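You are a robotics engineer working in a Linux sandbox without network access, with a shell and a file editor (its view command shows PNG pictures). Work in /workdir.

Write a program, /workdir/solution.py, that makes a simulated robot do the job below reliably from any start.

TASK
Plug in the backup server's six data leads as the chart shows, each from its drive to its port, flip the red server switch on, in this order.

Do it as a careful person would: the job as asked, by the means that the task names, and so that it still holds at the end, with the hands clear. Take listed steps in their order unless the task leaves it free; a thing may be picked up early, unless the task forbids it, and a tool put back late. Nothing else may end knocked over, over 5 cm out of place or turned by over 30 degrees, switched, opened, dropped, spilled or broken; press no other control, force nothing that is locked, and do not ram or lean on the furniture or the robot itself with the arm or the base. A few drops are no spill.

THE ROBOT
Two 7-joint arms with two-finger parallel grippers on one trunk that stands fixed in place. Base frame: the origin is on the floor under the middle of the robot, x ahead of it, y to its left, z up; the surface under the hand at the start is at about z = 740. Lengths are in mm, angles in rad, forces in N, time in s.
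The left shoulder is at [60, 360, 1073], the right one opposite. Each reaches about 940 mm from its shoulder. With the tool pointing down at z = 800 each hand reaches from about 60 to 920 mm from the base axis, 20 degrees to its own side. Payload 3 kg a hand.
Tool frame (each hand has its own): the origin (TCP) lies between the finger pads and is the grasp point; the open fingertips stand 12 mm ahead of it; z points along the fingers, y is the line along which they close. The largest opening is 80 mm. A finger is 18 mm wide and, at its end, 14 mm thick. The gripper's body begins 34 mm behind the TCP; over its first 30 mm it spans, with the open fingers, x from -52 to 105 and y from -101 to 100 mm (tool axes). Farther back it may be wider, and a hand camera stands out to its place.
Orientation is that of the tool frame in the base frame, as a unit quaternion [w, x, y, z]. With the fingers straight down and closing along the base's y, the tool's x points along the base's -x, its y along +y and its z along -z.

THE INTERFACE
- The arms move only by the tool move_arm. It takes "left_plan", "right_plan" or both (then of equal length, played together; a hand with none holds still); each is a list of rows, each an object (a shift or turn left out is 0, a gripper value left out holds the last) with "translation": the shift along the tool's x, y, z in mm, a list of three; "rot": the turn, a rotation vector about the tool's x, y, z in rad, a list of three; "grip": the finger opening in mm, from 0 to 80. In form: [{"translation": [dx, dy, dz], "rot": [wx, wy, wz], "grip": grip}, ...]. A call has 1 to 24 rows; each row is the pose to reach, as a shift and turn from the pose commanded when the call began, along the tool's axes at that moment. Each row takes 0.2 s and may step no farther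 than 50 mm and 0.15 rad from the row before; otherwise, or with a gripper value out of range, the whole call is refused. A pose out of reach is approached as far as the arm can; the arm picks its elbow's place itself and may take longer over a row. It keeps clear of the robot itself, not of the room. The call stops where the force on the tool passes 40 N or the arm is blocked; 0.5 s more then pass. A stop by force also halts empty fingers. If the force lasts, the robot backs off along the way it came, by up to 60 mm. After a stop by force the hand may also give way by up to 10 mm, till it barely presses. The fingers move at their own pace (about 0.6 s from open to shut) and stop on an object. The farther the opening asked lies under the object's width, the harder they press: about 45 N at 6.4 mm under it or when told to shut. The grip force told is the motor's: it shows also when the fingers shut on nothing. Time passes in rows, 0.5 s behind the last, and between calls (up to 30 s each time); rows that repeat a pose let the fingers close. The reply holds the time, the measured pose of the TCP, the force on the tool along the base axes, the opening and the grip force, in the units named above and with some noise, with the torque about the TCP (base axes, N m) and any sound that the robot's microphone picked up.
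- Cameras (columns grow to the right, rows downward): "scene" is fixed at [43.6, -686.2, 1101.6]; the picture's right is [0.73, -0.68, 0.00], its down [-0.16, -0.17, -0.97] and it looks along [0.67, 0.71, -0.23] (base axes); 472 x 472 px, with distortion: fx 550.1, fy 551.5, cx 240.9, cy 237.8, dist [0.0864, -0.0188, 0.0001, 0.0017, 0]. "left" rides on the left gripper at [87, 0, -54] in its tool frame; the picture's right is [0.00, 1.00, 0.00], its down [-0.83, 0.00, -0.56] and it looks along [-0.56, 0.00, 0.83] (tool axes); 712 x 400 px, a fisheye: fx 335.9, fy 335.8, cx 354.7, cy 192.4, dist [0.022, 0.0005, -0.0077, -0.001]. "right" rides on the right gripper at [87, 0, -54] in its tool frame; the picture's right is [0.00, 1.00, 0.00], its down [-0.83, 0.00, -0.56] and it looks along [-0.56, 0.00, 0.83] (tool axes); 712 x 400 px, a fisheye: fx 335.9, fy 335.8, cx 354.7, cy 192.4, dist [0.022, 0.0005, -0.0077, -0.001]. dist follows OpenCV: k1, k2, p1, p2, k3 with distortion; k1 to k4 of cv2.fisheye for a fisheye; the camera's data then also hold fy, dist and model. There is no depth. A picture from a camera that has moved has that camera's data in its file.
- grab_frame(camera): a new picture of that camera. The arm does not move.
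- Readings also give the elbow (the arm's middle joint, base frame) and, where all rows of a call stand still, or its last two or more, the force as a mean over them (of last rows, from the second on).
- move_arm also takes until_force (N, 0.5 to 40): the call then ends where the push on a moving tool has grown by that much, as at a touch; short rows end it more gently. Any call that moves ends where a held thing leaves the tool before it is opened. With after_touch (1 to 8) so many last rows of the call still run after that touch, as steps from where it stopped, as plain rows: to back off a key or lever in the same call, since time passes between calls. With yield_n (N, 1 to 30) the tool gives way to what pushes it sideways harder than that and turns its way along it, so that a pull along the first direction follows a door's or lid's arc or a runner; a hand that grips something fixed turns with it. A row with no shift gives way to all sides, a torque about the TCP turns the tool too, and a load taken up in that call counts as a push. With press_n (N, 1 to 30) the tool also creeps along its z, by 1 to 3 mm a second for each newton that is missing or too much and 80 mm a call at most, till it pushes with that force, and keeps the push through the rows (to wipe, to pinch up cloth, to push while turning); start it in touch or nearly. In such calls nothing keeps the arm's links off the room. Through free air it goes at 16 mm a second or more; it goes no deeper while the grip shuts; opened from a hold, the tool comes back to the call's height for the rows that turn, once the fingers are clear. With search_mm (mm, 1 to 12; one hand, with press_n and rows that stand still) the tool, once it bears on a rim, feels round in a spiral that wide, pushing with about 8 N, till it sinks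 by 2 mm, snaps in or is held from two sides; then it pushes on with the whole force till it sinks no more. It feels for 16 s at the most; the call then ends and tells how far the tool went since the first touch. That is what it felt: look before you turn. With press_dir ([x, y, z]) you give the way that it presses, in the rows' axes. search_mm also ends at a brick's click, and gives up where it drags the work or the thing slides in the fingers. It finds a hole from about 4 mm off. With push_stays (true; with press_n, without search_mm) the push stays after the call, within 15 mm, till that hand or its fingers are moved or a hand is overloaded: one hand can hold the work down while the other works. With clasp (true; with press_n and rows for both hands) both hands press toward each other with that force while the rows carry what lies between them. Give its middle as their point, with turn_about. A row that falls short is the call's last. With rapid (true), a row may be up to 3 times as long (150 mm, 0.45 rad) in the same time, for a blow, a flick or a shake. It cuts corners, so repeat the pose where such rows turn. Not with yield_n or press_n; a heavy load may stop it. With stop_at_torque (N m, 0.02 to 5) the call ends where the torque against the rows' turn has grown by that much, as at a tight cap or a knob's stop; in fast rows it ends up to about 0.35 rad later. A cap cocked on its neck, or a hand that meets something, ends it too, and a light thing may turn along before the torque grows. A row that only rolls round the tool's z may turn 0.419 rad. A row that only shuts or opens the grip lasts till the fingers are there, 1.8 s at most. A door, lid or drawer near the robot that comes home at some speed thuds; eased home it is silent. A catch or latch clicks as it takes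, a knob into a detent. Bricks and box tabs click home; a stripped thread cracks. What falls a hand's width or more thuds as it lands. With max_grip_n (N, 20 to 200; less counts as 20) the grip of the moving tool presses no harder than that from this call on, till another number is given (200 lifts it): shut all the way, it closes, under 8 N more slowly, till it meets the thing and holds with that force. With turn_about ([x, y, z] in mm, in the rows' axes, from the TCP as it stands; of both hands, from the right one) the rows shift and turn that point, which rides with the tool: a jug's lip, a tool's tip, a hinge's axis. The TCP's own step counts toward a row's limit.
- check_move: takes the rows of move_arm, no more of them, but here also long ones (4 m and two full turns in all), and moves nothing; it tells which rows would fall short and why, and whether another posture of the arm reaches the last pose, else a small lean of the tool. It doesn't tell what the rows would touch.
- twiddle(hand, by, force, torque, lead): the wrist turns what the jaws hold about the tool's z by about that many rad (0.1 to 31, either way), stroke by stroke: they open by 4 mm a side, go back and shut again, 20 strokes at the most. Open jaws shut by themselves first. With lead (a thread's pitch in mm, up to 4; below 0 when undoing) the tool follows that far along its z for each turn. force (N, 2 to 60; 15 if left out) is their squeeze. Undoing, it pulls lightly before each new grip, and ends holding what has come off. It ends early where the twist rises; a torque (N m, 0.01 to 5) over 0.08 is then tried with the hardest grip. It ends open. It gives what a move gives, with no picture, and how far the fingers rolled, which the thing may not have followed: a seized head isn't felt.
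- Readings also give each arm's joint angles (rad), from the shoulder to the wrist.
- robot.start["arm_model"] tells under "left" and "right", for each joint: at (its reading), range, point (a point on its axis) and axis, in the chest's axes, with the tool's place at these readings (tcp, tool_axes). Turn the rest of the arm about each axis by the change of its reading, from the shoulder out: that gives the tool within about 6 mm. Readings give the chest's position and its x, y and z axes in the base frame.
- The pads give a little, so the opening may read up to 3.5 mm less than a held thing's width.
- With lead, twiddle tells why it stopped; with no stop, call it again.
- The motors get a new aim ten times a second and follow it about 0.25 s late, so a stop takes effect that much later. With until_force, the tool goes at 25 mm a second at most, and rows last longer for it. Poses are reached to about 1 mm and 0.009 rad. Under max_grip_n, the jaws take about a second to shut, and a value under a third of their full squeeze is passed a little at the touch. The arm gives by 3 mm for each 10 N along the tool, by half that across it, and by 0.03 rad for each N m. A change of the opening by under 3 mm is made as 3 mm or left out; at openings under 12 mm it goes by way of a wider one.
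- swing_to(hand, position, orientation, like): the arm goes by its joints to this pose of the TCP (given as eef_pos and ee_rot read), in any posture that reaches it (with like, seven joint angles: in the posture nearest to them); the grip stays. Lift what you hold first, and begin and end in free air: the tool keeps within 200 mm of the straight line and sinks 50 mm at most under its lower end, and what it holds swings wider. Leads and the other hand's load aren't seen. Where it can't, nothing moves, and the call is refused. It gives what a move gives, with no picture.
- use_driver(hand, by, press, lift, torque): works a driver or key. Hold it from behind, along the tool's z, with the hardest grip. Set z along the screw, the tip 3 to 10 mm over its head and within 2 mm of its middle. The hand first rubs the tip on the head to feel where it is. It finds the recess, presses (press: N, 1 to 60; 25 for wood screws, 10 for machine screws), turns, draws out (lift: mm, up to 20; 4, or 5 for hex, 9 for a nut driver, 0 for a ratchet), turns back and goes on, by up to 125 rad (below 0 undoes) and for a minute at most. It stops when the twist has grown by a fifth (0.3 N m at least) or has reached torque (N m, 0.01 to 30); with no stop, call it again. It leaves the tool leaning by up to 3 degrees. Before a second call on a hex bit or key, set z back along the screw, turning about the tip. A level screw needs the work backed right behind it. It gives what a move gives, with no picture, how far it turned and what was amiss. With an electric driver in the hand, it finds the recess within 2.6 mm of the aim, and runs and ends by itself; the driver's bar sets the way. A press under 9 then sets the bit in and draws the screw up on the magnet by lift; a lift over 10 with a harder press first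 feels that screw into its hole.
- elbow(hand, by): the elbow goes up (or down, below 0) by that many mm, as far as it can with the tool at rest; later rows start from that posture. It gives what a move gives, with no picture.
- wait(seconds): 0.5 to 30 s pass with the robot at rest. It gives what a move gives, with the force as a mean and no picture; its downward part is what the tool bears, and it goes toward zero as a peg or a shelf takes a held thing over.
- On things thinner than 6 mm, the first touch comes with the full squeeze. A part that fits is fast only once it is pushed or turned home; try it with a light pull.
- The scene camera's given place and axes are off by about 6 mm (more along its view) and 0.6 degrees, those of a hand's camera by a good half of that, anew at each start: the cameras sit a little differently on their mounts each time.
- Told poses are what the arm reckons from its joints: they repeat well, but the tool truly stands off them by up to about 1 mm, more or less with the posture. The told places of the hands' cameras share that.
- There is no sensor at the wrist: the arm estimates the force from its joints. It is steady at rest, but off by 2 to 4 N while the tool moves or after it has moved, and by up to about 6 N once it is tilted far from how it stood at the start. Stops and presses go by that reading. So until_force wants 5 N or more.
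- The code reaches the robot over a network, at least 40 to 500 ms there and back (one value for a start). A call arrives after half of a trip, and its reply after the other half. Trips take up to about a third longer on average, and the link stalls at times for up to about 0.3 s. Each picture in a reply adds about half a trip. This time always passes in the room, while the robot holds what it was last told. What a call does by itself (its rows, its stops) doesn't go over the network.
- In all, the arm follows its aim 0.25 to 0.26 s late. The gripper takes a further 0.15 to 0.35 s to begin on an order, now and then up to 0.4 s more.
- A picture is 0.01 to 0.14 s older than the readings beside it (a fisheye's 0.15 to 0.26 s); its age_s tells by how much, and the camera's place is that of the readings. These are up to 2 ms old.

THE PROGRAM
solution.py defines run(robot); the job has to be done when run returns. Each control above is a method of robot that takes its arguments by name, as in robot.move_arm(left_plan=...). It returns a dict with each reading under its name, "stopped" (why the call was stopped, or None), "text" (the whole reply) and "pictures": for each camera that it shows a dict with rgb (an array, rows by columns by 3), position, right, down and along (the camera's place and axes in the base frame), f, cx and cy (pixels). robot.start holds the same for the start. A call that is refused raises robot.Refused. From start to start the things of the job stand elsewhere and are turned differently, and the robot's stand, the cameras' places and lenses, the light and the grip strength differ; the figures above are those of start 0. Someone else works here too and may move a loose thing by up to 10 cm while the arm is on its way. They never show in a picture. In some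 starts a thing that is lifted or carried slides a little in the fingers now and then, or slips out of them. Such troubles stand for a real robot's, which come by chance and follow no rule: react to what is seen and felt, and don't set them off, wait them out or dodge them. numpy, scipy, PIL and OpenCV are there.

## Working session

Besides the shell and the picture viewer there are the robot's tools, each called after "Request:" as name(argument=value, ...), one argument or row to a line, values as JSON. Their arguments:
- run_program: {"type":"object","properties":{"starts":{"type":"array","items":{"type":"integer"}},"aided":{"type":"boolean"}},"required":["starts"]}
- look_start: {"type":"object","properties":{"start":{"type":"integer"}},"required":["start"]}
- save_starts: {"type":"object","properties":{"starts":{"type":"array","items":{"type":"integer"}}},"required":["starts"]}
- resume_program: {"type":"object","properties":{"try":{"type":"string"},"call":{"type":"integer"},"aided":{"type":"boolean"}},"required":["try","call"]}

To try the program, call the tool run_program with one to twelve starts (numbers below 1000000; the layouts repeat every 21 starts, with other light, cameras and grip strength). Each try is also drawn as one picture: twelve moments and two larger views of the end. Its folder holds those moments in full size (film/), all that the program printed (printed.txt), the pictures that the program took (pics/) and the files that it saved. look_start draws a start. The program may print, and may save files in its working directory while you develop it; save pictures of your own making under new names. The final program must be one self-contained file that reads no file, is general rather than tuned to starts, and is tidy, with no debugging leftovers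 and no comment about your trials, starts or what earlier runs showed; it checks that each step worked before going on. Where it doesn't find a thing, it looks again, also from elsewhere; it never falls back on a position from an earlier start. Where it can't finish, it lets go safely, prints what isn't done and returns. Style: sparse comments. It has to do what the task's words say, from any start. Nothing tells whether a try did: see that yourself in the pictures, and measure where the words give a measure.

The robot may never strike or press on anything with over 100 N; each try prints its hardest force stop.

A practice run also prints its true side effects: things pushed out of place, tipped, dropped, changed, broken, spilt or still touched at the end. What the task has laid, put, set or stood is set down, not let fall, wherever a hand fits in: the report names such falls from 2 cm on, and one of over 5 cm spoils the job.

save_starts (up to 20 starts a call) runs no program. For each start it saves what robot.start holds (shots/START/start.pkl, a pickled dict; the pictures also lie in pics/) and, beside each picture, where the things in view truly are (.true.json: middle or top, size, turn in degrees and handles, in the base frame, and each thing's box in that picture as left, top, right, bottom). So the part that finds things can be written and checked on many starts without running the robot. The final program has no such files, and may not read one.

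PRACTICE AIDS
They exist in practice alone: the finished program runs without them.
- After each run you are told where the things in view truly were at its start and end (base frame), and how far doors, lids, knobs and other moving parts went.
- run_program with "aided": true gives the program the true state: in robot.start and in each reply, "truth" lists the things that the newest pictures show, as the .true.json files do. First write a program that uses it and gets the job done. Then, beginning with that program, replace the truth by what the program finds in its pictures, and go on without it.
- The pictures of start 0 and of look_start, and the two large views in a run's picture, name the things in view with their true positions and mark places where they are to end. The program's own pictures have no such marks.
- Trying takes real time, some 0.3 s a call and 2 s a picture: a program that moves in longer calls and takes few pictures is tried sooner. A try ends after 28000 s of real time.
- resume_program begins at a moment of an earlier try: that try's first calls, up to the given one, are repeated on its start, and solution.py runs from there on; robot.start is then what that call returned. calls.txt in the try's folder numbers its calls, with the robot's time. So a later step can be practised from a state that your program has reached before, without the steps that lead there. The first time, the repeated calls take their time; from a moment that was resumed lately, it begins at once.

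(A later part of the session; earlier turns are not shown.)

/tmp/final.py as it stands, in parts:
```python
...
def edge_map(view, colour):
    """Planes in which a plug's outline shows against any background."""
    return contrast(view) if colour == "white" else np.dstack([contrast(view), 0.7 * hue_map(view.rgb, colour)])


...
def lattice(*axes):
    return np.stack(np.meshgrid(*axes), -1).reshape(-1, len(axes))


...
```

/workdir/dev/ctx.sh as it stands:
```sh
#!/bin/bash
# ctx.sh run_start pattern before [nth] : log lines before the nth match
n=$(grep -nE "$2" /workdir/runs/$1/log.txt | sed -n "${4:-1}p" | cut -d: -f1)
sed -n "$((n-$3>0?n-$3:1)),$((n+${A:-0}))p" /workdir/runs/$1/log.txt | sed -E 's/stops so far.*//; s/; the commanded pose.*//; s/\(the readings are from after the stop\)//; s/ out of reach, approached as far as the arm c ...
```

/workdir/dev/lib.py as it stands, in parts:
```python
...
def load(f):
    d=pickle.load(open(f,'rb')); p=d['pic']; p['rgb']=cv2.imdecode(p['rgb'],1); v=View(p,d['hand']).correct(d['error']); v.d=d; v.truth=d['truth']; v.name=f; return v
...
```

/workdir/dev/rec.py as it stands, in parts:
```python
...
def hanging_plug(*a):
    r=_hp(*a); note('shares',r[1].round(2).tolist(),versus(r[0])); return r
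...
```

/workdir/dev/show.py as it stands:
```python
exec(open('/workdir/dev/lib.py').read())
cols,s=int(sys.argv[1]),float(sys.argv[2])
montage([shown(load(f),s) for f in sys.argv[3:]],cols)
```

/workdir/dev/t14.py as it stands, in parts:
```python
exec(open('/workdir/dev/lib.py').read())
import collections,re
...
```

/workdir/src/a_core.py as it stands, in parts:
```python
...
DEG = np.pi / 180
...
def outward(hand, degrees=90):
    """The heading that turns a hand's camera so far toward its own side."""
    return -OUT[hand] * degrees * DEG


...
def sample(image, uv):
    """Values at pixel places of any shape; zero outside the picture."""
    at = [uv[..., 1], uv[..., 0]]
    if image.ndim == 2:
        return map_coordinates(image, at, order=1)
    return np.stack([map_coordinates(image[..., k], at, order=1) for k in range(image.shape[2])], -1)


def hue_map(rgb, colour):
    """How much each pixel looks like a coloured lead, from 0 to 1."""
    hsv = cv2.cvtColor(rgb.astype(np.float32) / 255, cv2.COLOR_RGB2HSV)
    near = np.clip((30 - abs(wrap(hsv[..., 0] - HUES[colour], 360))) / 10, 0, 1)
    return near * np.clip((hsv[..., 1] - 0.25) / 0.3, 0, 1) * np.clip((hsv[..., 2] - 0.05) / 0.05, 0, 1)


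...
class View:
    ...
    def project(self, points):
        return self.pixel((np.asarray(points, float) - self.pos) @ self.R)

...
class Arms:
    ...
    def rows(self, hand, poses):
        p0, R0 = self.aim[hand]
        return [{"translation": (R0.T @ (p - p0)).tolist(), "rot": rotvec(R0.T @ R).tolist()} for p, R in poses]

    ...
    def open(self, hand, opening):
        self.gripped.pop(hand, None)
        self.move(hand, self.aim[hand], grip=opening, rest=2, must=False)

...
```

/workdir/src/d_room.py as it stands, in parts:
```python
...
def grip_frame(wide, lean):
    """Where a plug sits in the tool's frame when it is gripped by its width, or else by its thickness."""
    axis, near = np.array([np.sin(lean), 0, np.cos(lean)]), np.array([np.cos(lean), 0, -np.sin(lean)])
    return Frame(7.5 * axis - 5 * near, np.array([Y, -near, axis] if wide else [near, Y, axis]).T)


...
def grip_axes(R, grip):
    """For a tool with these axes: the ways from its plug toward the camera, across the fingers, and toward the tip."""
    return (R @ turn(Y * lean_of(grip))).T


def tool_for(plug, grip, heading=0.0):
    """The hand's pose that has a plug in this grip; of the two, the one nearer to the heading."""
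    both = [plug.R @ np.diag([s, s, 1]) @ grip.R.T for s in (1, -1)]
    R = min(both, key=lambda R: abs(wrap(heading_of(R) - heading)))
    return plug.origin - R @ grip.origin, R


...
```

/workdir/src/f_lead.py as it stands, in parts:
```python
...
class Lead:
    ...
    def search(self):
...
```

Request:
run_program(
  starts=[1,9,10,12,2,5],
  aided=true,
)

```text
start 1: the program ran to its end; ended at 1415 s after 968 calls; force stops 0; side effects: none; picture: runs/027_start1/film.png
truly, at the start (base frame, mm): red data lead middle [530.0, 175.0, 743.0]; red plug middle [429.0, 140.0, 746.0], turned -63.0 degrees; red plug middle [450.0, 97.0, 746.0], turned -63.0 degrees; yellow data lead middle [556.0, -221.0, 743.0]; yellow plug middle [448.0, -236.0, 746.0], turned -70.0 degrees; yellow plug middle [464.0, -281.0, 746.0], turned -70.0 degrees; green data lead middle [609.0, 414.0, 743.0]; green plug middle [535.0, 494.0, 746.0], turned -125.0 degrees; green plug middle [507.0, 455.0, 746.0], turned -125.0 degrees; blue data lead middle [622.0, -302.0, 743.0]; blue plug middle [516.0, -333.0, 746.0], turned -61.0 degrees; blue plug middle [539.0, -375.0, 746.0], turned -61.0 degrees; white data lead middle [576.0, 336.0, 743.0]; white plug middle [473.0, 375.0, 746.0], turned -97.0 degrees; white plug middle [468.0, 327.0, 746.0], turned -97.0 degrees; purple data lead middle [544.0, -151.0, 744.0]
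truly, at the end (base frame, mm): red data lead middle [596.0, 114.0, 853.0]; red plug middle [531.0, 73.0, 792.0], turned -152.0 degrees; red plug middle [630.0, 176.0, 870.0], turned -152.0 degrees; yellow data lead middle [663.0, 53.0, 858.0]; yellow plug middle [650.0, 142.0, 870.0], turned -151.0 degrees; yellow plug middle [571.0, 4.0, 792.0], turned 28.0 degrees; green data lead middle [611.0, 55.0, 884.0]; green plug middle [670.0, 107.0, 870.0], turned 30.0 degrees; green plug middle [510.0, 107.0, 792.0], turned -151.0 degrees; blue data lead middle [641.0, 23.0, 836.0]; blue plug middle [690.0, 73.0, 870.0], turned 31.0 degrees; blue plug middle [611.0, -66.0, 792.0], turned 32.0 degrees; white data lead middle [626.0, 91.0, 882.0]; white plug middle [551.0, 38.0, 792.0], turned 29.0 degrees; white plug middle [710.0, 38.0, 870.0], turned 31.0 degrees; purple data lead middle [648.0, 38.0, 872.0]
All six leads are plugged in, and the server is on.

start 9: the program ran to its end; ended at 1631 s after 1108 calls; force stops 2, the hardest at 50 N; side effects: none; picture: runs/027_start9/film.png
truly, at the start (base frame, mm): red data lead middle [595.0, 103.0, 743.0]; red plug middle [488.0, 120.0, 746.0], turned -89.0 degrees; red plug middle [489.0, 72.0, 746.0], turned -89.0 degrees; yellow data lead middle [572.0, -307.0, 743.0]; yellow plug middle [483.0, -261.0, 746.0], turned -59.0 degrees; yellow plug middle [508.0, -302.0, 746.0], turned -59.0 degrees; green data lead middle [723.0, 321.0, 743.0]; green plug middle [625.0, 369.0, 746.0], turned -104.0 degrees; green plug middle [614.0, 322.0, 746.0], turned -104.0 degrees; blue data lead middle [724.0, -519.0, 743.0]; blue plug middle [624.0, -476.0, 746.0], turned -101.0 degrees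; blue plug middle [615.0, -523.0, 746.0], turned -101.0 degrees; white data lead middle [635.0, 247.0, 743.0]; white plug middle [526.0, 234.0, 746.0], turned -71.0 degrees; white plug middle [542.0, 189.0, 746.0], turned -71.0 degrees; purple data lead middle [742.0, -316.0, 743.0]
truly, at the end (base frame, mm): red data lead middle [763.0, -62.0, 867.0]; red plug middle [671.0, -19.0, 792.0], turned 164.0 degrees; red plug middle [814.0, -14.0, 870.0], turned -16.0 degrees; yellow data lead middle [761.0, -113.0, 876.0]; yellow plug middle [651.0, -97.0, 792.0], turned -14.0 degrees; yellow plug middle [805.0, -53.0, 870.0], turned -16.0 degrees; green data lead middle [416.0, 64.0, 744.0]; green plug middle [431.0, -75.0, 747.0], turned 13.0 degrees; green plug middle [517.0, 50.0, 748.0], turned 13.0 degrees; blue data lead middle [718.0, -126.0, 838.0]; blue plug middle [785.0, -130.0, 870.0], turned -14.0 degrees; blue plug middle [632.0, -174.0, 792.0], turned -12.0 degrees; white data lead middle [750.0, -66.0, 888.0]; white plug middle [661.0, -58.0, 792.0], turned -15.0 degrees; white plug middle [775.0, -169.0, 871.0], turned -14.0 degrees; purple data lead middle [709.0, -195.0, 840.0]
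Not done: the green lead is not plugged in: the hanging green plug was missed.
Not done: the switch was left off.

start 10: the program ran to its end; ended at 1296 s after 936 calls; force stops 0; side effects: none; picture: runs/027_start10/film.png
truly, at the start (base frame, mm): red data lead middle [553.0, 37.0, 743.0]; red plug middle [463.0, 99.0, 746.0], turned -110.0 degrees; red plug middle [445.0, 55.0, 746.0], turned -113.0 degrees; yellow data lead middle [542.0, -405.0, 743.0]; yellow plug middle [433.0, -392.0, 746.0], turned -84.0 degrees; yellow plug middle [438.0, -440.0, 746.0], turned -84.0 degrees; green data lead middle [558.0, 262.0, 743.0]; green plug middle [469.0, 326.0, 746.0], turned -113.0 degrees; green plug middle [450.0, 281.0, 746.0], turned -113.0 degrees; blue data lead middle [591.0, -560.0, 743.0]; blue plug middle [490.0, -518.0, 746.0], turned -100.0 degrees; blue plug middle [482.0, -565.0, 746.0], turned -100.0 degrees; white data lead middle [563.0, 152.0, 743.0]; white plug middle [478.0, 220.0, 746.0], turned -116.0 degrees; white plug middle [457.0, 177.0, 746.0], turned -116.0 degrees; purple data lead middle [556.0, -328.0, 743.0]
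truly, at the end (base frame, mm): red data lead middle [688.0, -63.0, 893.0]; red plug middle [740.0, 21.0, 870.0], turned -173.0 degrees; red plug middle [608.0, -36.0, 792.0], turned -173.0 degrees; yellow data lead middle [708.0, -117.0, 878.0]; yellow plug middle [745.0, -19.0, 870.0], turned -174.0 degrees; yellow plug middle [618.0, -115.0, 792.0], turned -172.0 degrees; green data lead middle [672.0, -83.0, 853.0]; green plug middle [750.0, -59.0, 870.0], turned -175.0 degrees; green plug middle [603.0, 4.0, 792.0], turned -175.0 degrees; blue data lead middle [697.0, -150.0, 846.0]; blue plug middle [754.0, -98.0, 870.0], turned 9.0 degrees; blue plug middle [628.0, -195.0, 792.0], turned 6.0 degrees; white data lead middle [695.0, -56.0, 900.0]; white plug middle [613.0, -76.0, 792.0], turned 6.0 degrees; white plug middle [760.0, -138.0, 870.0], turned 9.0 degrees; purple data lead middle [687.0, -123.0, 911.0]
All six leads are plugged in, and the server is on.

start 12: the program ran to its end; ended at 1625 s after 978 calls; force stops 0; side effects: none; picture: runs/027_start12/film.png
truly, at the start (base frame, mm): red data lead middle [678.0, 156.0, 743.0]; red plug middle [594.0, 225.0, 746.0], turned -117.0 degrees; red plug middle [572.0, 183.0, 746.0], turned -117.0 degrees; yellow data lead middle [577.0, -340.0, 743.0]; yellow plug middle [464.0, -339.0, 746.0], turned -57.0 degrees; yellow plug middle [490.0, -379.0, 746.0], turned -57.0 degrees; green data lead middle [516.0, 353.0, 743.0]; green plug middle [431.0, 421.0, 746.0], turned -112.0 degrees; green plug middle [409.0, 378.0, 746.0], turned -116.0 degrees; blue data lead middle [508.0, -429.0, 743.0]; blue plug middle [398.0, -438.0, 746.0], turned -73.0 degrees; blue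 plug middle [413.0, -484.0, 746.0], turned -73.0 degrees; white data lead middle [563.0, 332.0, 744.0]; white plug middle [455.0, 317.0, 746.0], turned -69.0 degrees; white plug middle [471.0, 271.0, 746.0], turned -71.0 degrees; purple data lead middle [681.0, -300.0, 743.0]
truly, at the end (base frame, mm): red data lead middle [656.0, -26.0, 890.0]; red plug middle [563.0, 4.0, 792.0], turned 173.0 degrees; red plug middle [704.0, 33.0, 870.0], turned -6.0 degrees; yellow data lead middle [650.0, -82.0, 886.0]; yellow plug middle [701.0, -7.0, 870.0], turned -6.0 degrees; yellow plug middle [557.0, -76.0, 792.0], turned -5.0 degrees; green data lead middle [639.0, -43.0, 852.0]; green plug middle [567.0, 44.0, 792.0], turned 174.0 degrees; green plug middle [698.0, -47.0, 870.0], turned -6.0 degrees; blue data lead middle [615.0, -68.0, 857.0]; blue plug middle [550.0, -155.0, 792.0], turned -3.0 degrees; blue plug middle [695.0, -87.0, 870.0], turned -4.0 degrees; white data lead middle [646.0, -30.0, 892.0]; white plug middle [560.0, -36.0, 792.0], turned -6.0 degrees; white plug middle [691.0, -127.0, 870.0], turned -3.0 degrees; purple data lead middle [639.0, -84.0, 885.0]
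All six leads are plugged in, and the server is on.

start 2: the program ran to its end; ended at 1246 s after 832 calls; force stops 0; side effects: none; picture: runs/027_start2/film.png
truly, at the start (base frame, mm): red data lead middle [596.0, 181.0, 745.0]; red plug middle [487.0, 166.0, 746.0], turned -68.0 degrees; red plug middle [505.0, 121.0, 746.0], turned -69.0 degrees; yellow data lead middle [599.0, -449.0, 743.0]; yellow plug middle [506.0, -392.0, 746.0], turned -109.0 degrees; yellow plug middle [490.0, -437.0, 746.0], turned -109.0 degrees; green data lead middle [748.0, 328.0, 743.0]; green plug middle [640.0, 344.0, 746.0], turned -86.0 degrees; green plug middle [643.0, 296.0, 746.0], turned -86.0 degrees; blue data lead middle [657.0, -529.0, 743.0]; blue plug middle [550.0, -507.0, 746.0], turned -89.0 degrees; blue plug middle [550.0, -555.0, 746.0], turned -89.0 degrees; white data lead middle [628.0, 209.0, 743.0]; white plug middle [544.0, 279.0, 746.0], turned -116.0 degrees; white plug middle [522.0, 236.0, 746.0], turned -114.0 degrees; purple data lead middle [642.0, -323.0, 743.0]
truly, at the end (base frame, mm): red data lead middle [675.0, 50.0, 872.0]; red plug middle [618.0, -14.0, 792.0], turned 1.0 degrees; red plug middle [756.0, 27.0, 870.0], turned 179.0 degrees; yellow data lead middle [694.0, -76.0, 852.0]; yellow plug middle [619.0, -94.0, 792.0], turned 178.0 degrees; yellow plug middle [756.0, -13.0, 870.0], turned 179.0 degrees; green data lead middle [673.0, -67.0, 871.0]; green plug middle [757.0, -53.0, 870.0], turned 179.0 degrees; green plug middle [618.0, 26.0, 792.0], turned 180.0 degrees; blue data lead middle [692.0, -111.0, 843.0]; blue plug middle [757.0, -93.0, 870.0], turned 2.0 degrees; blue plug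 middle [619.0, -174.0, 792.0], turned 2.0 degrees; white data lead middle [709.0, -43.0, 893.0]; white plug middle [619.0, -54.0, 792.0], turned 0.0 degrees; white plug middle [757.0, -133.0, 870.0], turned 1.0 degrees; purple data lead middle [696.0, -104.0, 903.0]
All six leads are plugged in, and the server is on.

start 5: the program ran to its end; ended at 2401 s after 1473 calls; force stops 46, the hardest at 91 N; side effects: nas was pushed out of place; nas purple lead a is still touched; picture: runs/027_start5/film.png
truly, at the start (base frame, mm): red data lead middle [542.0, 169.0, 743.0]; red plug middle [435.0, 154.0, 746.0], turned -73.0 degrees; red plug middle [449.0, 108.0, 746.0], turned -73.0 degrees; yellow data lead middle [535.0, -308.0, 743.0]; yellow plug middle [434.0, -275.0, 746.0], turned -53.0 degrees; yellow plug middle [463.0, -314.0, 746.0], turned -53.0 degrees; green data lead middle [598.0, 365.0, 743.0]; green plug middle [516.0, 437.0, 746.0], turned -119.0 degrees; green plug middle [493.0, 395.0, 746.0], turned -119.0 degrees; blue data lead middle [686.0, -485.0, 743.0]; blue plug middle [576.0, -485.0, 746.0], turned -77.0 degrees; blue plug middle [587.0, -532.0, 746.0], turned -77.0 degrees; white data lead middle [578.0, 243.0, 743.0]; white plug middle [474.0, 209.0, 746.0], turned -59.0 degrees; white plug middle [498.0, 168.0, 746.0], turned -59.0 degrees; purple data lead middle [675.0, -284.0, 743.0]
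truly, at the end (base frame, mm): red data lead middle [484.0, -340.0, 751.0]; red plug middle [471.0, -228.0, 746.0], turned 70.0 degrees; red plug middle [574.0, -445.0, 747.0], turned 180.0 degrees; yellow data lead middle [433.0, -55.0, 743.0]; yellow plug middle [327.0, -20.0, 749.0], turned -63.0 degrees; yellow plug middle [359.0, -45.0, 746.0], turned -76.0 degrees; green data lead middle [515.0, 39.0, 861.0]; green plug middle [553.0, 111.0, 870.0], turned -130.0 degrees; green plug middle [405.0, 52.0, 792.0], turned -130.0 degrees; blue data lead middle [529.0, 34.0, 861.0]; blue plug middle [562.0, -72.0, 792.0], turned 53.0 degrees; blue plug middle [585.0, 86.0, 870.0], turned 53.0 degrees; white data lead middle [533.0, 266.0, 743.0]; white plug middle [436.0, 234.0, 746.0], turned -59.0 degrees; white plug middle [435.0, 213.0, 746.0], turned -68.0 degrees; purple data lead middle [411.0, 2.0, 1123.0]
tion.py", line 1038, in circle
    return [self.room.view_from(hand, eye, self.spot + 10 * Z, straight=False) for eye in eyes]
            ~~~~~~~~~~~~~~~~~~~^^^^^^^^^^^^^^^^^^^^^^^^^^^^^^^^^^^^^^^^^^^^^^^
  File "solution.py", line 789, in view_from
    self.arms.swing(hand, pose, rest=0)
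    ~~~~~~~~~~~~~~~^^^^^^^^^^^^^^^^^^^^
  File "solution.py", line 278, in swing
    self.move(hand, pose, must=False, **options)
    ~~~~~~~~~^^^^^^^^^^^^^^^^^^^^^^^^^^^^^^^^^^^
  File "solution.py", line 264, in move
    return self.travel({hand: list(poses)}, **options)
           ~~~~~~~~~~~^^^^^^^^^^^^^^^^^^^^^^^^^^^^^^^^
  File "solution.py", line 249, in travel
    arrived = self.call("move_arm", **plans, **options)
  File "solution.py", line 1405, in _logged
    if self.read['time']>CAP[0]: raise KeyError('dev cap')
                                 ^^^^^^^^^^^^^^^^^^^^^^^^^
KeyError: 'dev cap'
```

```bash
cd /workdir; for s in 1 5 9 10 12 2; do echo == $s; grep -E "# (LEAD|SETBACK|SHOWN.*False)|MOVED|leant|heard: (pop|thud)" runs/027_start$s/log.txt | sed -E 's/ el\[[^]]*\] q\[[^]]*\]//; s/\(the readings.*stop\)//; s/; the commanded.*//' | cut -c1-170 | head -45; done
```

```text
== 1
   # LEAD green
   # LEAD blue
   # LEAD yellow
 511.2 yto_drive move l p[ 748   94 1015] hd-90 ln20 w16.3 F[-1  0  0] heard: thud | stopped in row 13 (right hand): the held thing left the tool
 511.2 yto_drive move r p[ 704 -118 1039] hd90 ln0 w0.0 F[ 0  0 -1] heard: thud | stopped in row 13 (right hand): the held thing left the tool
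   # SETBACK to_drive the plug slipped out of the right hand
   # SETBACK to_drive the plug slipped out of the right hand
   # LEAD red
   # LEAD white
   # LEAD purple
   # SHOWN green [137.9  20.  858. ] False
   # LEAD green
1219.8 gunplug move r p[603 112 830] hd7 ln47 w11.2 F[ 0  1 -2] heard: pop
1227.9 ghoist move r p[ 400  -66 1249] hd90 ln0 w11.2 F[ 2  0 -1] heard: pop
   # FOLLOW 237 n 14 d [-3.8 -2.8  0. ] [-4.1  0.3  0. ] yaw -1.29 MOVED [-58.7   8.6   0. ]
   # FOLLOW 241 n 310 d [ 0.5 -4.5  0.1] [-0.3 -3.   0.1] yaw -0.73 MOVED [-0.6 -3.1  0. ]
   # FOLLOW 248 n 1396 d [0.2 3.2 0. ] [0.8 2.  0. ] yaw 0.58 MOVED [1.  2.1 0. ]
== 5
   # LEAD green
   # LEAD blue
   # SETBACK insert the blue plug did not go in
 478.0 bunplug move r p[759 -95 908] hd88 ln50 w16.3 F[0 5 1] heard: pop | stops so far: 6, the hardest at 43 N
   # LEAD yellow
   # SETBACK catch the hanging yellow plug was missed
   # SETBACK catch the hanging yellow plug was missed
   # SETBACK catch the hanging yellow plug was missed
   # SETBACK catch the hanging yellow plug was missed
   # SETBACK catch the hanging yellow plug was missed
   # SETBACK catch the hanging yellow plug was missed
   # LEAD red
   # SETBACK catch the hanging red plug was missed
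   # SETBACK catch the hanging red plug was missed
1182.4 rrise move l p[ 644   89 1037] hd-2 ln8 w30.1 F[1 3 2] heard: thud | stops so far: 8, the hardest at 50 N | stopped in row 3 (left hand): the force on the tool pas
   # SETBACK rise the plug slipped out of the right hand
   # SHOWN red [137.9 100.  858. ] False
   # SETBACK unplug the seated red plug was not taken
1250.1 rhoist move l p[ 400  287 1285] hd-90 ln0 w11.2 F[ 2 -1  0] heard: pop | stops so far: 8, the hardest at 50 N
1253.1 rhoist move l p[ 400   67 1285] hd-90 ln0 w11.2 F[ 2 -1 -1] heard: thud | stops so far: 8, the hardest at 50 N
   # SETBACK catch a move ended early: stopped in row 3 (left hand): the force on the tool passed its limit at 40 N 
   # SETBACK catch a move ended early: stopped in row 3 (left hand): the force on the tool passed its limit at 40 N 
   # LEAD white
   # SETBACK pick a move ended early: stopped in row 2 (left hand): the force on the tool passed its limit at 52 N 
   # SETBACK pick the white plug was not taken
   # SETBACK pick a move ended early: stopped in row 2 (left hand): the force on the tool passed its limit at 44 N 
   # SETBACK pick a move ended early: stopped in row 5 (left hand): the force on the tool passed its limit at 40 N 
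   # SETBACK pick a move ended early: stopped in row 4 (left hand): the force on the tool passed its limit at 41 N 
   # SETBACK pick a move ended early: stopped in row 6 (left hand): the force on the tool passed its limit at 91 N 
   # LEAD purple
   # SETBACK insert the plug slipped out of the right hand
   # SETBACK insert the purple plug did not go in
== 9
   # LEAD green
   # SETBACK catch the hanging green plug was missed
   # SETBACK catch the hanging green plug was missed
   # SETBACK catch the hanging green plug was missed
   # SETBACK catch the hanging green plug was missed
   # SETBACK catch the hanging green plug was missed
   # SETBACK catch the hanging green plug was missed
   # LEAD blue
 336.1 bpick swin r p[ 625 -477 1040] hd-11 ln0 w32.2 F[-1  0  0] heard: thud | stops so far: 1, the hardest at 50 N
   # LEAD yellow
   # LEAD red
   # LEAD white
   # LEAD purple
   # LEAD green
   # SETBACK catch the hanging green plug was missed
   # SETBACK catch the hanging green plug was missed
   # SETBACK catch the hanging green plug was missed
   # SETBACK catch the hanging green plug was missed
   # SETBACK catch the hanging green plug was missed
   # SETBACK catch the hanging green plug was missed
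== 10
   # LEAD green
   # SETBACK to_drive the plug slipped out of the right hand
   # SETBACK to_drive the plug slipped out of the left hand
   # LEAD blue
   # LEAD yellow
   # LEAD red
   # FOLLOW 173 n 159 d [ 0.9 -5.6  0.7] [0.6 1.6 0.7] yaw -2.98 MOVED [ -5.4 -10.4   0. ]
   # LEAD white
   # LEAD purple
== 12
   # LEAD green
   # LEAD blue
   # LEAD yellow
   # SETBACK catch the hanging yellow plug was missed
   # SETBACK catch the hanging yellow plug was missed
   # SETBACK catch the hanging yellow plug was missed
   # SETBACK catch the hanging yellow plug was missed
   # SETBACK catch the hanging yellow plug was missed
   # SETBACK catch the hanging yellow plug was missed
   # LEAD red
   # LEAD white
   # LEAD purple
   # LEAD yellow
== 2
   # LEAD green
   # LEAD blue
   # LEAD yellow
   # LEAD red
   # LEAD white
   # SETBACK catch the hanging white plug was missed
   # SETBACK catch the hanging white plug was missed
   # SETBACK catch the hanging white plug was missed
   # LEAD purple
```

```bash
cd /workdir; W=150 dev/ctx.sh 027_start9 "SETBACK catch" 24 1; echo; W=150 dev/ctx.sh 027_start9 "SETBACK catch" 22 2;  echo; W=150 dev/ctx.sh 027_start12 "SETBACK catch" 14 1; echo; W=150 dev/ctx.sh 027_start2 "SETBACK catch" 14 1
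```

```text
 103.1 glet_hang move r p[ 400  -68 1250] hd90 ln0 w11.2 F[-1  0  0] 
 104.7 glet_hang move l p[400   0 955] hd-105 ln70 w50.1 F[-1 -1  3] 
 106.3 glet_hang move l p[430 130 960] hd-110 ln48 w50.1 F[ 2 -2  3] 
 107.8 gcatch swin l p[ 430  200 1010] hd-120 ln35 w50.1 F[2 0 1] 
 108.6 gcatch move l p[ 430  200 1010] hd-120 ln35 w50.1 F[2 0 1] 
 110.3 ghanging swin l p[ 478   53 1004] hd-146 ln43 w50.1 F[1 1 2] 
 111.1 ghanging move l p[ 478   54 1004] hd-146 ln43 w50.1 F[1 1 2] 
 112.7 ghanging swin l p[ 452   80 1005] hd-123 ln43 w50.1 F[ 2 -2  1] 
 113.5 ghanging move l p[ 451   80 1004] hd-123 ln43 w50.1 F[ 2 -2  1] 
 115.0 ghanging swin l p[ 416   94 1005] hd-100 ln43 w50.1 F[ 2 -1  2] 
 115.8 ghanging move l p[ 416   94 1005] hd-100 ln43 w50.1 F[ 2 -1  1] 
   # shares [0.89, 0.88, 0.92] d[-0.5  0.4 -0.2] yaw1 tilt11/10
   # HANG 27 [ 8. -6.  3.] d[-0.5  0.4 -0.2] yaw1 tilt11/10
   # TWIST 0
 118.1 gcatch swin l p[427  40 941] hd-114 ln47 w50.1 F[1 0 3] 
 119.0 gcatch move l p[427  40 941] hd-114 ln47 w50.1 F[1 0 3] 
 121.4 gcatch move l p[410  -1 941] hd-115 ln47 w50.1 F[ 0 -1  1] 
   # AROUND 29 moved [-10.    0.2   1.2] d[-2.1 -2.8 -0.5] yaw0 tilt11/11
 123.1 gcatch move l p[406 -10 939] hd-115 ln47 w50.1 F[0 0 1] 
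   # AROUND 30 moved [-10.7   0.7   1.5] d[-2.8 -4.  -1. ] yaw-1 tilt11/11
 124.8 gcatch move l p[402 -19 938] hd-114 ln48 w50.1 F[ 2 -1  1] 
   # AROUND 31 moved [-8.   0.5  0.9] d[-1.5 -1.5 -0.7] yaw-1 tilt11/11
 126.3 gcatch move l p[402 -19 938] hd-114 ln48 w50.1 F[ 2 -1  1] 
 127.6 gcatch move l p[427  35 938] hd-114 ln48 w50.1 F[ 0 -1  2] 
   # SETBACK catch the hanging green plug was missed

 136.8 grise swin l p[ 470  350 1070] hd0 ln8 w50.1 F[ 0 -1  0] 
 140.7 gcatch swin l p[ 430  200 1010] hd-120 ln35 w50.1 F[ 1 -1  2] 
 141.5 gcatch move l p[ 430  200 1010] hd-120 ln35 w50.1 F[ 1 -1  2] 
 143.3 ghanging swin l p[ 479   54 1004] hd-146 ln43 w50.1 F[2 0 1] 
 144.1 ghanging move l p[ 479   53 1004] hd-146 ln43 w50.1 F[2 0 2] 
 145.7 ghanging swin l p[ 451   80 1004] hd-123 ln43 w50.1 F[ 2 -1  1] 
 146.7 ghanging move l p[ 451   80 1005] hd-123 ln43 w50.1 F[ 2 -1  1] 
 148.4 ghanging swin l p[ 416   94 1004] hd-100 ln43 w50.1 F[ 0 -1  2] 
 149.2 ghanging move l p[ 416   94 1004] hd-100 ln43 w50.1 F[ 0 -1  2] 
   # shares [0.85, 0.82, 0.96] d[-0.5  0.6 -0.9] yaw2 tilt11/11
   # HANG 34 [  5. -15.   1.] d[-0.5  0.6 -0.9] yaw2 tilt11/11
   # TWIST 0
 151.4 gcatch swin l p[424  31 936] hd-113 ln49 w50.1 F[ 0 -1  1] 
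 152.3 gcatch move l p[424  31 936] hd-113 ln49 w50.1 F[0 0 1] 
 154.5 gcatch move l p[406 -10 938] hd-113 ln49 w50.1 F[ 1 -1  1] 
   # AROUND 36 moved [-5.5  0.1  0.3] d[-1.5 -2.4 -0.9] yaw-0 tilt11/11
 156.3 gcatch move l p[404 -16 938] hd-114 ln49 w50.1 F[1 0 2] 
   # AROUND 37 moved [-8.2  0.3 -0.4] d[-2.7 -2.9 -0.3] yaw-0 tilt11/11
 158.0 gcatch move l p[401 -23 938] hd-114 ln49 w50.1 F[ 1 -1  2] 
   # AROUND 38 moved [-8.  -0.3  0.7] d[-2.1 -2.2 -0.9] yaw-0 tilt11/11
 159.6 gcatch move l p[401 -23 938] hd-114 ln49 w50.1 F[ 2 -1  1] 
 160.8 gcatch move l p[425  32 938] hd-114 ln49 w50.1 F[ 1 -1  1] 
   # SETBACK catch the hanging green plug was missed

 505.9 yhanging move r p[ 417  -94 1005] hd100 ln43 w49.9 F[ 1  1 -1] 
   # shares [0.9, 0.94, 0.95] d[ 0.4  0.7 -0.2] yaw-3 tilt21/20
   # HANG 81 [ 5. 11. -1.] d[ 0.4  0.7 -0.2] yaw-3 tilt21/20
   # TWIST 0
 508.9 ycatch swin r p[408 -36 950] hd99 ln33 w49.9 F[ 1  1 -1] 
 509.9 ycatch move r p[408 -36 950] hd99 ln33 w49.9 F[ 1  1 -1] 
 512.6 ycatch move r p[403   8 938] hd100 ln33 w49.9 F[1 0 0] 
   # AROUND 83 moved [-16.2  -0.1  -3.1] d[ 1.  -5.1  0.3] yaw-0 tilt20/19
 515.1 ycatch move r p[401  24 936] hd99 ln33 w49.9 F[ 1  0 -1] 
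   # AROUND 84 moved [-17.3  -0.3  -4.4] d[ 1.5 -4.4 -0.1] yaw1 tilt20/19
 517.5 ycatch move r p[399  42 936] hd99 ln33 w49.9 F[ 0 -1 -2] 
   # AROUND 85 moved [-16.9  -1.8  -5.8] d[ 1.2 -5.6  0.1] yaw1 tilt20/18
 519.5 ycatch move r p[399  42 936] hd99 ln33 w49.9 F[ 0 -1 -2] 
 520.9 ycatch move r p[405 -16 952] hd99 ln33 w49.9 F[ 0  1 -1] 
   # SETBACK catch the hanging yellow plug was missed

 863.6 whanging move l p[ 417   93 1004] hd-100 ln43 w50.2 F[ 4 -1 -3] 
   # shares [0.88, 0.79, 0.91] d[ 1.3 -2.1 -0.4] yaw2 tilt16/16
   # HANG 150 [-1. -4. -1.] d[ 1.3 -2.1 -0.4] yaw2 tilt16/16
   # TWIST 0
 866.2 wcatch swin l p[422  40 937] hd-119 ln48 w50.2 F[ 2  2 -2] 
 867.0 wcatch move l p[422  40 937] hd-119 ln48 w50.2 F[ 2  1 -3] 
 869.2 wcatch move l p[400   1 936] hd-121 ln48 w50.2 F[ 2  2 -3] 
   # AROUND 152 moved [-5.1  0.2  0.3] d[ 2.2 -0.6 -0.5] yaw-2 tilt15/15
 870.9 wcatch move l p[398  -3 936] hd-121 ln48 w50.2 F[ 2  2 -2] 
   # AROUND 153 moved [-6.4  0.6 -0.4] d[ 2.3 -0.4 -0.1] yaw-3 tilt15/15
 872.6 wcatch move l p[396  -9 936] hd-121 ln48 w50.2 F[ 2  2 -2] 
   # AROUND 154 moved [-6.3  0.8  0.6] d[ 1.9 -1.3 -0.6] yaw-3 tilt15/15
 874.1 wcatch move l p[396  -9 936] hd-121 ln48 w50.2 F[ 2  2 -2] 
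 875.3 wcatch move l p[426  43 937] hd-121 ln48 w50.2 F[ 1 -1 -2] 
   # SETBACK catch the hanging white plug was missed
```

```bash
cd /workdir; cat > dev/t17.py <<'EOF'
exec(open('/workdir/dev/lib.py').read())
import re
def cord_at(masks, plug, back=78):
    """offset of the cord so far up"""
    path=[]; place=plug(-26*Z); way=-plug.R[:,2]
    grid=lattice(*[np.arange(-30,30.1,1.5)]*2,[0])@plug.R.T
    ts=np.linspace(0.3,1.15,10)
    L=back-20
    pts=plug(-20*Z)+ (ts[:,None,None]*L*way+ (ts**1.6)[:,None,None]*grid)
    score=0
    for view,image in masks:
        scale=view.f[0]/np.linalg.norm(plug.origin-view.pos)
        c=cv2.GaussianBlur(image,(0,0),1.2*scale)-cv2.GaussianBlur(image,(0,0),6*scale)
        score=score+sample(c,view.project(pts)).mean(0)
    return grid[score.argmax()],score.max()/3
for run in sys.argv[1:]:
    L=open(run+'/log.txt').read().split('\n'); last=None; rows=[]
    for i,l in enumerate(L):
        m=re.search(r'# HANG (\d+)',l)
        if m: last=int(m[1]); hl=l
        if '# TWIST 0' in l and i+1<len(L) and ('catch' in L[i+1]):
            moved=[]; res=''
            for k in L[i+1:i+16]:
                if '# HANG' in k: break
                m=re.search(r'AROUND \d+ moved \[\s*(\S+)',k)
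                if m: moved.append(float(m[1]))
                if 'HELD' in k: res=re.search(r'off \[(.*?)\]',k)[1]; break
                if 'SETBACK' in k: res='MISS'; break
            if moved: rows.append((last,moved,res))
    prev=None
    for n,moved,res in rows:
        if res=='MISS' and prev=='MISS': continue
        prev=res
        vs=[load(glob.glob(f'{run}/{k:03d}*.pk')[0]) for k in (n-2,n-1,n)]; d=vs[0].d; c=d['colour']; h=d['hand']
        if c=='white': continue
        masks=[(v,hue_map(v.rgb,c)) for v in vs]; edges=[(v,edge_map(v,c)) for v in vs]
        plug,sh=hanging_plug(masks,edges,d['spot'],(60,60,48))
        wide=d['wide'][h]; grip=grip_frame(wide,(50 if wide else 47)*DEG); p,R=tool_for(plug,grip,outward(h,120)); ax=grip_axes(R,grip)
        off,s=cord_at(masks,plug)
        print(run[-11:],n,c[0],h[0],int(wide),'toward %5.1f'%(ax[0,2]/DEG),'cord',(ax@off)[:2].round(1),'%.2f'%s,moved,res,flush=True)
EOF
(python3 dev/t17.py runs/027_start9 runs/027_start12 runs/027_start2 > /tmp/a.txt &  python3 dev/t17.py runs/027_start1 runs/027_start5 runs/027_start10 > /tmp/b.txt; wait); cat /tmp/a.txt /tmp/b.txt | sort -k9,9 | awk '{print}' | python3 -c "
import sys,re
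L=sys.stdin.read().strip().split('\n')
L.sort(key=lambda l:float(re.search(r'cord \[\s*(\S+)',l)[1]))
print('\n'.join(l[-100:] for l in L))"
```

```text
/027_start9 234 g l 0 toward -33.7 cord [-30. -12.] 0.15 [-3.0] -3.3 -0.2  0.1
027_start10 40 g r 0 toward -29.8 cord [-30. -12.] 0.43 [2.0]  2.   0.6 -1.1
027_start10 61 g l 1 toward -32.4 cord [-30.   3.] 0.17 [-0.2]  0.6 -0.4 -1. 
/027_start5 115 y l 1 toward  -2.1 cord [-28.5 -28.5] 0.16 [-1.3] -0.4  1.7  0.2
/027_start9 113 y r 0 toward -26.7 cord [-25.5  15. ] 0.54 [1.3]  0.5 -0.1 -0.6
027_start10 168 r l 1 toward -18.7 cord [-25.5  12. ] 0.52 [0.5]  0.6 -0.5 -0.9
027_start12 234 y l 0 toward -23.3 cord [-24.  -10.5] 0.32 [-1.3] -0.9  0.1  0. 
/027_start5 205 r r 0 toward -10.2 cord [-19.5 -22.5] 0.44 [1.0] 0.4 0.2 0.4
/027_start1 190 p l 0 toward -14.4 cord [-18.    4.5] 0.27 [-5.0, 2.6]  2.4  0.7 -1.4
027_start12 222 y r 0 toward -13.4 cord [-18.   13.5] 0.48 [2.3]  2.2  0.2 -0.3
/027_start2 61 b r 1 toward -14.1 cord [-16.5   0. ] 0.44 [-0.4]  0.4  0.8 -0.4
027_start10 31 g l 1 toward -13.0 cord [-16.5   4.5] 0.34 [0.9]  0.5 -0.8  0.1
/027_start1 140 r l 1 toward -12.6 cord [-15.    1.5] 0.52 [-2.0]  0.6  2.2 -0.5
/027_start1 200 p r 0 toward -15.8 cord [-15.  12.] 0.39 [-0.7] -0.2  0.5 -0.1
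/027_start1 57 b r 1 toward -13.4 cord [-15.    1.5] 0.48 [0.3]  0.4 -1.3  0.6
/027_start2 118 r l 1 toward -13.8 cord [-15.  -3.] 0.57 [-0.2] 1.  0.1 0.2
/027_start5 92 b l 0 toward -33.9 cord [-15.    4.5] 0.20 [-2.1] -2.6 -0.3  0.1
/027_start9 205 p r 1 toward -13.5 cord [-15.   3.] 0.52 [0.3] -0.1  0.3 -0. 
/027_start9 85 b r 1 toward -13.9 cord [-15.   0.] 0.51 [0.7] -0.1  0.3  0.3
027_start10 87 b r 1 toward -13.3 cord [-15.    1.5] 0.53 [0.8]  0.7 -0.8 -1. 
027_start12 75 y l 0 toward -17.6 cord [-15.   3.] 0.57 [1.2] 0.2 0.1 1.9
/027_start1 30 g l 1 toward -11.5 cord [-13.5   6. ] 0.27 [0.1]  0.6  0.7 -0.7
/027_start2 202 p r 1 toward -11.5 cord [-13.5  -7.5] 0.47 [-0.7]  0.4  0.7 -0.2
/027_start2 35 g l 1 toward -12.7 cord [-13.5   7.5] 0.27 [1.9]  1.1 -2.6 -0. 
/027_start5 32 g l 1 toward -11.9 cord [-13.5   4.5] 0.25 [0.1] -0.5  0.8 -0.4
/027_start5 65 b r 1 toward -12.0 cord [-13.5  -7.5] 0.50 [1.6]  0.2 -0.6 -0.3
/027_start5 83 b r 1 toward -12.6 cord [-13.5  -4.5] 0.51 [2.6]  0.3 -1.2  0.1
027_start12 58 b r 1 toward -11.4 cord [-13.5  -4.5] 0.46 [1.9]  0.1 -1.1 -0.4
/027_start5 305 p r 1 toward -10.8 cord [-12.   -4.5] 0.47 [1.8]  0.3 -0.7  0.4
/027_start5 323 p r 1 toward -11.0 cord [-12.   -4.5] 0.50 [0.7]  0.2 -0.3  0.2
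027_start10 230 p r 1 toward -10.5 cord [-12.  -6.] 0.47 [3.1]  0.7 -3.3 -0.8
027_start12 198 p r 1 toward -11.3 cord [-12.  -6.] 0.49 [2.4]  0.1 -1.4 -0.6
/027_start1 224 g l 0 toward -15.0 cord [-10.5  10.5] 0.32 [-3.2, 0.7]  0.7  0.6 -0.5
/027_start9 104 y l 0 toward -33.9 cord [-7.5 -0. ] 0.26 [-1.7] -1.9 -0.1  0.1
/027_start1 131 r r 0 toward  -1.2 cord [-6.  -4.5] 0.42 [0.3]  0.2  0.5 -0.4
/027_start9 130 r r 0 toward   0.1 cord [-6. -3.] 0.41 [-1.2] -2.1 -0.3  0.5
/027_start1 114 y r 0 toward  -0.1 cord [-4.5 18. ] 0.52 [1.8] 2.2 0.5 0. 
/027_start1 47 b l 0 toward   0.1 cord [-4.5  4.5] 0.39 [-3.3, 1.4]  1.4  0.7 -0.1
/027_start2 52 b l 0 toward   1.3 cord [-4.5  3. ] 0.46 [-0.6] -0.7  0.9 -0.1
/027_start2 81 y l 1 toward  -2.8 cord [-4.5 -3. ] 0.56 [-1.0] 1.  1.2 0.9
/027_start9 196 p l 0 toward  -0.1 cord [-4.5  3. ] 0.41 [0.1] -1.3 -0.1  0.3
/027_start9 76 b l 0 toward   1.0 cord [-4.5  3. ] 0.47 [-2.5] -2.2 -0.3 -0.2
027_start10 78 b l 0 toward   1.4 cord [-4.5  3. ] 0.47 [-2.2] -2.2  0.9 -0.8
/027_start2 90 y r 0 toward   0.6 cord [ -3. -15.] 0.56 [-0.6] -0.4  0.5 -0.1
/027_start1 82 y l 1 toward  -1.1 cord [-3.   1.5] 0.57 [0.1]  0.6  0.  -0.7
027_start10 113 y l 1 toward  -2.5 cord [-3.  3.] 0.56 [1.5]  0.6 -0.6 -0.1
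027_start10 159 r r 0 toward -13.6 cord [-3.   4.5] 0.40 [2.4]  2.6  0.6 -0.7
027_start12 129 r r 0 toward   2.2 cord [-3. -3.] 0.41 [1.9]  1.4  0.1 -0.6
027_start12 30 g l 0 toward   1.5 cord [-3.  16.5] 0.41 [-1.8] -1.3  0.2  0.4
027_start12 138 r l 0 toward   1.3 cord [-1.5 16.5] 0.52 [-0.1] -0.1  0.1  0.4
027_start12 21 g r 0 toward   2.5 cord [-1.5 -3. ] 0.50 [0.1] -0.5  0.1 -1. 
/027_start5 161 r r 0 toward  -3.6 cord [ 0.  -4.5] 0.44 [-0.1] -0.1  0.2  0.2
/027_start9 139 r l 0 toward   2.9 cord [-0.  16.5] 0.46 [-1.6] -2.3 -0.2  0.4
/027_start2 193 p l 0 toward  -2.3 cord [0. 3.] 0.38 [-3.8] -2.5  1.   0.9
027_start12 49 b l 0 toward  -2.2 cord [0. 3.] 0.51 [-1.9] -1.9  0.1  0.9
/027_start5 291 p l 0 toward  -1.7 cord [1.5 4.5] 0.31 [-6.9, -5.8, -4.8] -4.9 -0.4  1.8
/027_start5 54 b l 0 toward  -2.1 cord [1.5 4.5] 0.41 [-5.4, -4.3, -3.0] -3.6 -0.4  1.4
027_start10 221 p l 0 toward  -2.2 cord [1.5 3. ] 0.39 [-3.2] -3.   0.6 -0.1
/027_start2 24 g r 0 toward  -1.2 cord [ 3.  -4.5] 0.45 [-4.7, -4.2, -4.4] -4.2  0.3  0.4
/027_start9 21 g r 0 toward  -0.8 cord [ 3. -3.] 0.47 [-2.9] -3.1 -0.1  0.7
027_start10 21 g r 0 toward  -0.8 cord [ 3. -3.] 0.51 [-3.5, -1.6] -1.9  0.7 -0.3
/027_start2 107 r r 0 toward  -2.7 cord [3. 3.] 0.42 [-5.7, -4.4, -4.3] -4.6  0.5  0.1
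027_start12 187 p l 0 toward  -1.5 cord [3.  4.5] 0.46 [-5.0, -4.2, -1.5] -1.7  0.1  1.4
/027_start1 102 y r 0 toward  -0.3 cord [  4.5 -19.5] 0.52 [0.1] -0.   0.3  0.7
/027_start1 21 g r 0 toward  -0.8 cord [ 4.5 -4.5] 0.44 [-2.6] -2.7  0.3  1.4
/027_start5 21 g r 0 toward  -0.8 cord [ 4.5 -4.5] 0.48 [-3.8, -3.7, -2.4] -2.7  0.2  0.5
/027_start9 27 g l 0 toward   0.6 cord [ 4.5 13.5] 0.26 [-10.0, -10.7, -8.0] MISS
/027_start1 91 y r 0 toward   1.1 cord [  6.  -16.5] 0.54 [-6.7, -4.4, 2.9] 3.3 0.5 0.2
/027_start9 243 g r 0 toward   1.8 cord [ 6.  -7.5] 0.39 [-9.0, -7.9, -5.4] MISS
027_start10 125 y r 0 toward   0.9 cord [  6. -15.] 0.56 [-5.0, -5.6, -4.7] -5.1  0.6 -0.9
/027_start5 167 r l 0 toward   2.9 cord [ 9.  16.5] 0.40 [-14.3, -15.5, -14.0] MISS
/027_start5 181 r l 0 toward   3.0 cord [10.5 18. ] 0.38 [-14.8, -14.6, 0.8] -1.  -0.5  6.3
027_start10 148 r r 0 toward   6.3 cord [13.5 18. ] 0.25 [-5.5, -5.4, 0.8] -0.6  2.4  0.2
027_start12 81 y r 0 toward  15.5 cord [ 19.5 -16.5] 0.47 [-16.2, -17.3, -16.9] MISS
/027_start5 121 y r 0 toward  28.3 cord [ 22.5 -10.5] 0.39 [-5.4, -16.0, -17.9] MISS
/027_start1 231 g r 0 toward  -9.9 cord [30. 30.] -0.00 [-4.3, 2.0] 2.4 0.4 1.1
```

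```bash
cd /workdir; cat dev/t16.py | head -30; ls runs/027_start1/*overview*; python3 dev/show.py 3 0.75 $(ls runs/027_start1/*overview*.pk | head -6)
```

```text
exec(open('/workdir/dev/lib.py').read())
import re
def cover(colour,plug,views):
    covers=[]
    for view in views:
        if colour == "white":
            image = np.clip(view.rgb.min(2) / 30 - 1.5, 0, 1) * (view.rgb.min(2) > 0.65 * view.rgb.max(2))
        else:
            image = hue_map(view.rgb, colour)
        toward = unit((view.pos - plug.origin) * [1, 1, 0])
        bands = [lattice([7], [-3, 0, 3], [z - 1.5, z + 1.5]) @ [toward, np.cross(Z, toward), Z] for z in (-7, 0, 7)]
        covers.append(min(sample(image, view.project(plug.origin + band)).mean() for band in bands))
    return np.array(covers)
for run in sys.argv[1:]:
    server,chart,st=state(run); fs=sorted(glob.glob(run+'/*overview.pk'),key=lambda f:int(re.match(r'\d+',f.split('/')[-1])[0]))[:6]
    if not fs: continue
    views=[load(f) for f in fs]; print(run)
    for c,d,p in st['rows']:
        for s in (DRIVES[d],PORTS[p]):
            plug=server.carry(Frame(s+13*Z,np.diag([1.,-1,-1]))); tr=any(t['name']==c+' plug' and np.linalg.norm(t['centre']-plug.origin)<5 for v in views for t in v.truth)
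            print(f'  {c:7s}',int(s[0]>50),tr,cover(c,plug,views).round(1))
runs/027_start1/209l_poverview.pk
runs/027_start1/210l_poverview.pk
runs/027_start1/211l_poverview.pk
runs/027_start1/212r_poverview.pk
runs/027_start1/213r_poverview.pk
runs/027_start1/214r_poverview.pk
runs/027_start1/243l_goverview.pk
runs/027_start1/244l_goverview.pk
runs/027_start1/245l_goverview.pk
runs/027_start1/246r_goverview.pk
runs/027_start1/247r_goverview.pk
runs/027_start1/248r_goverview.pk
```

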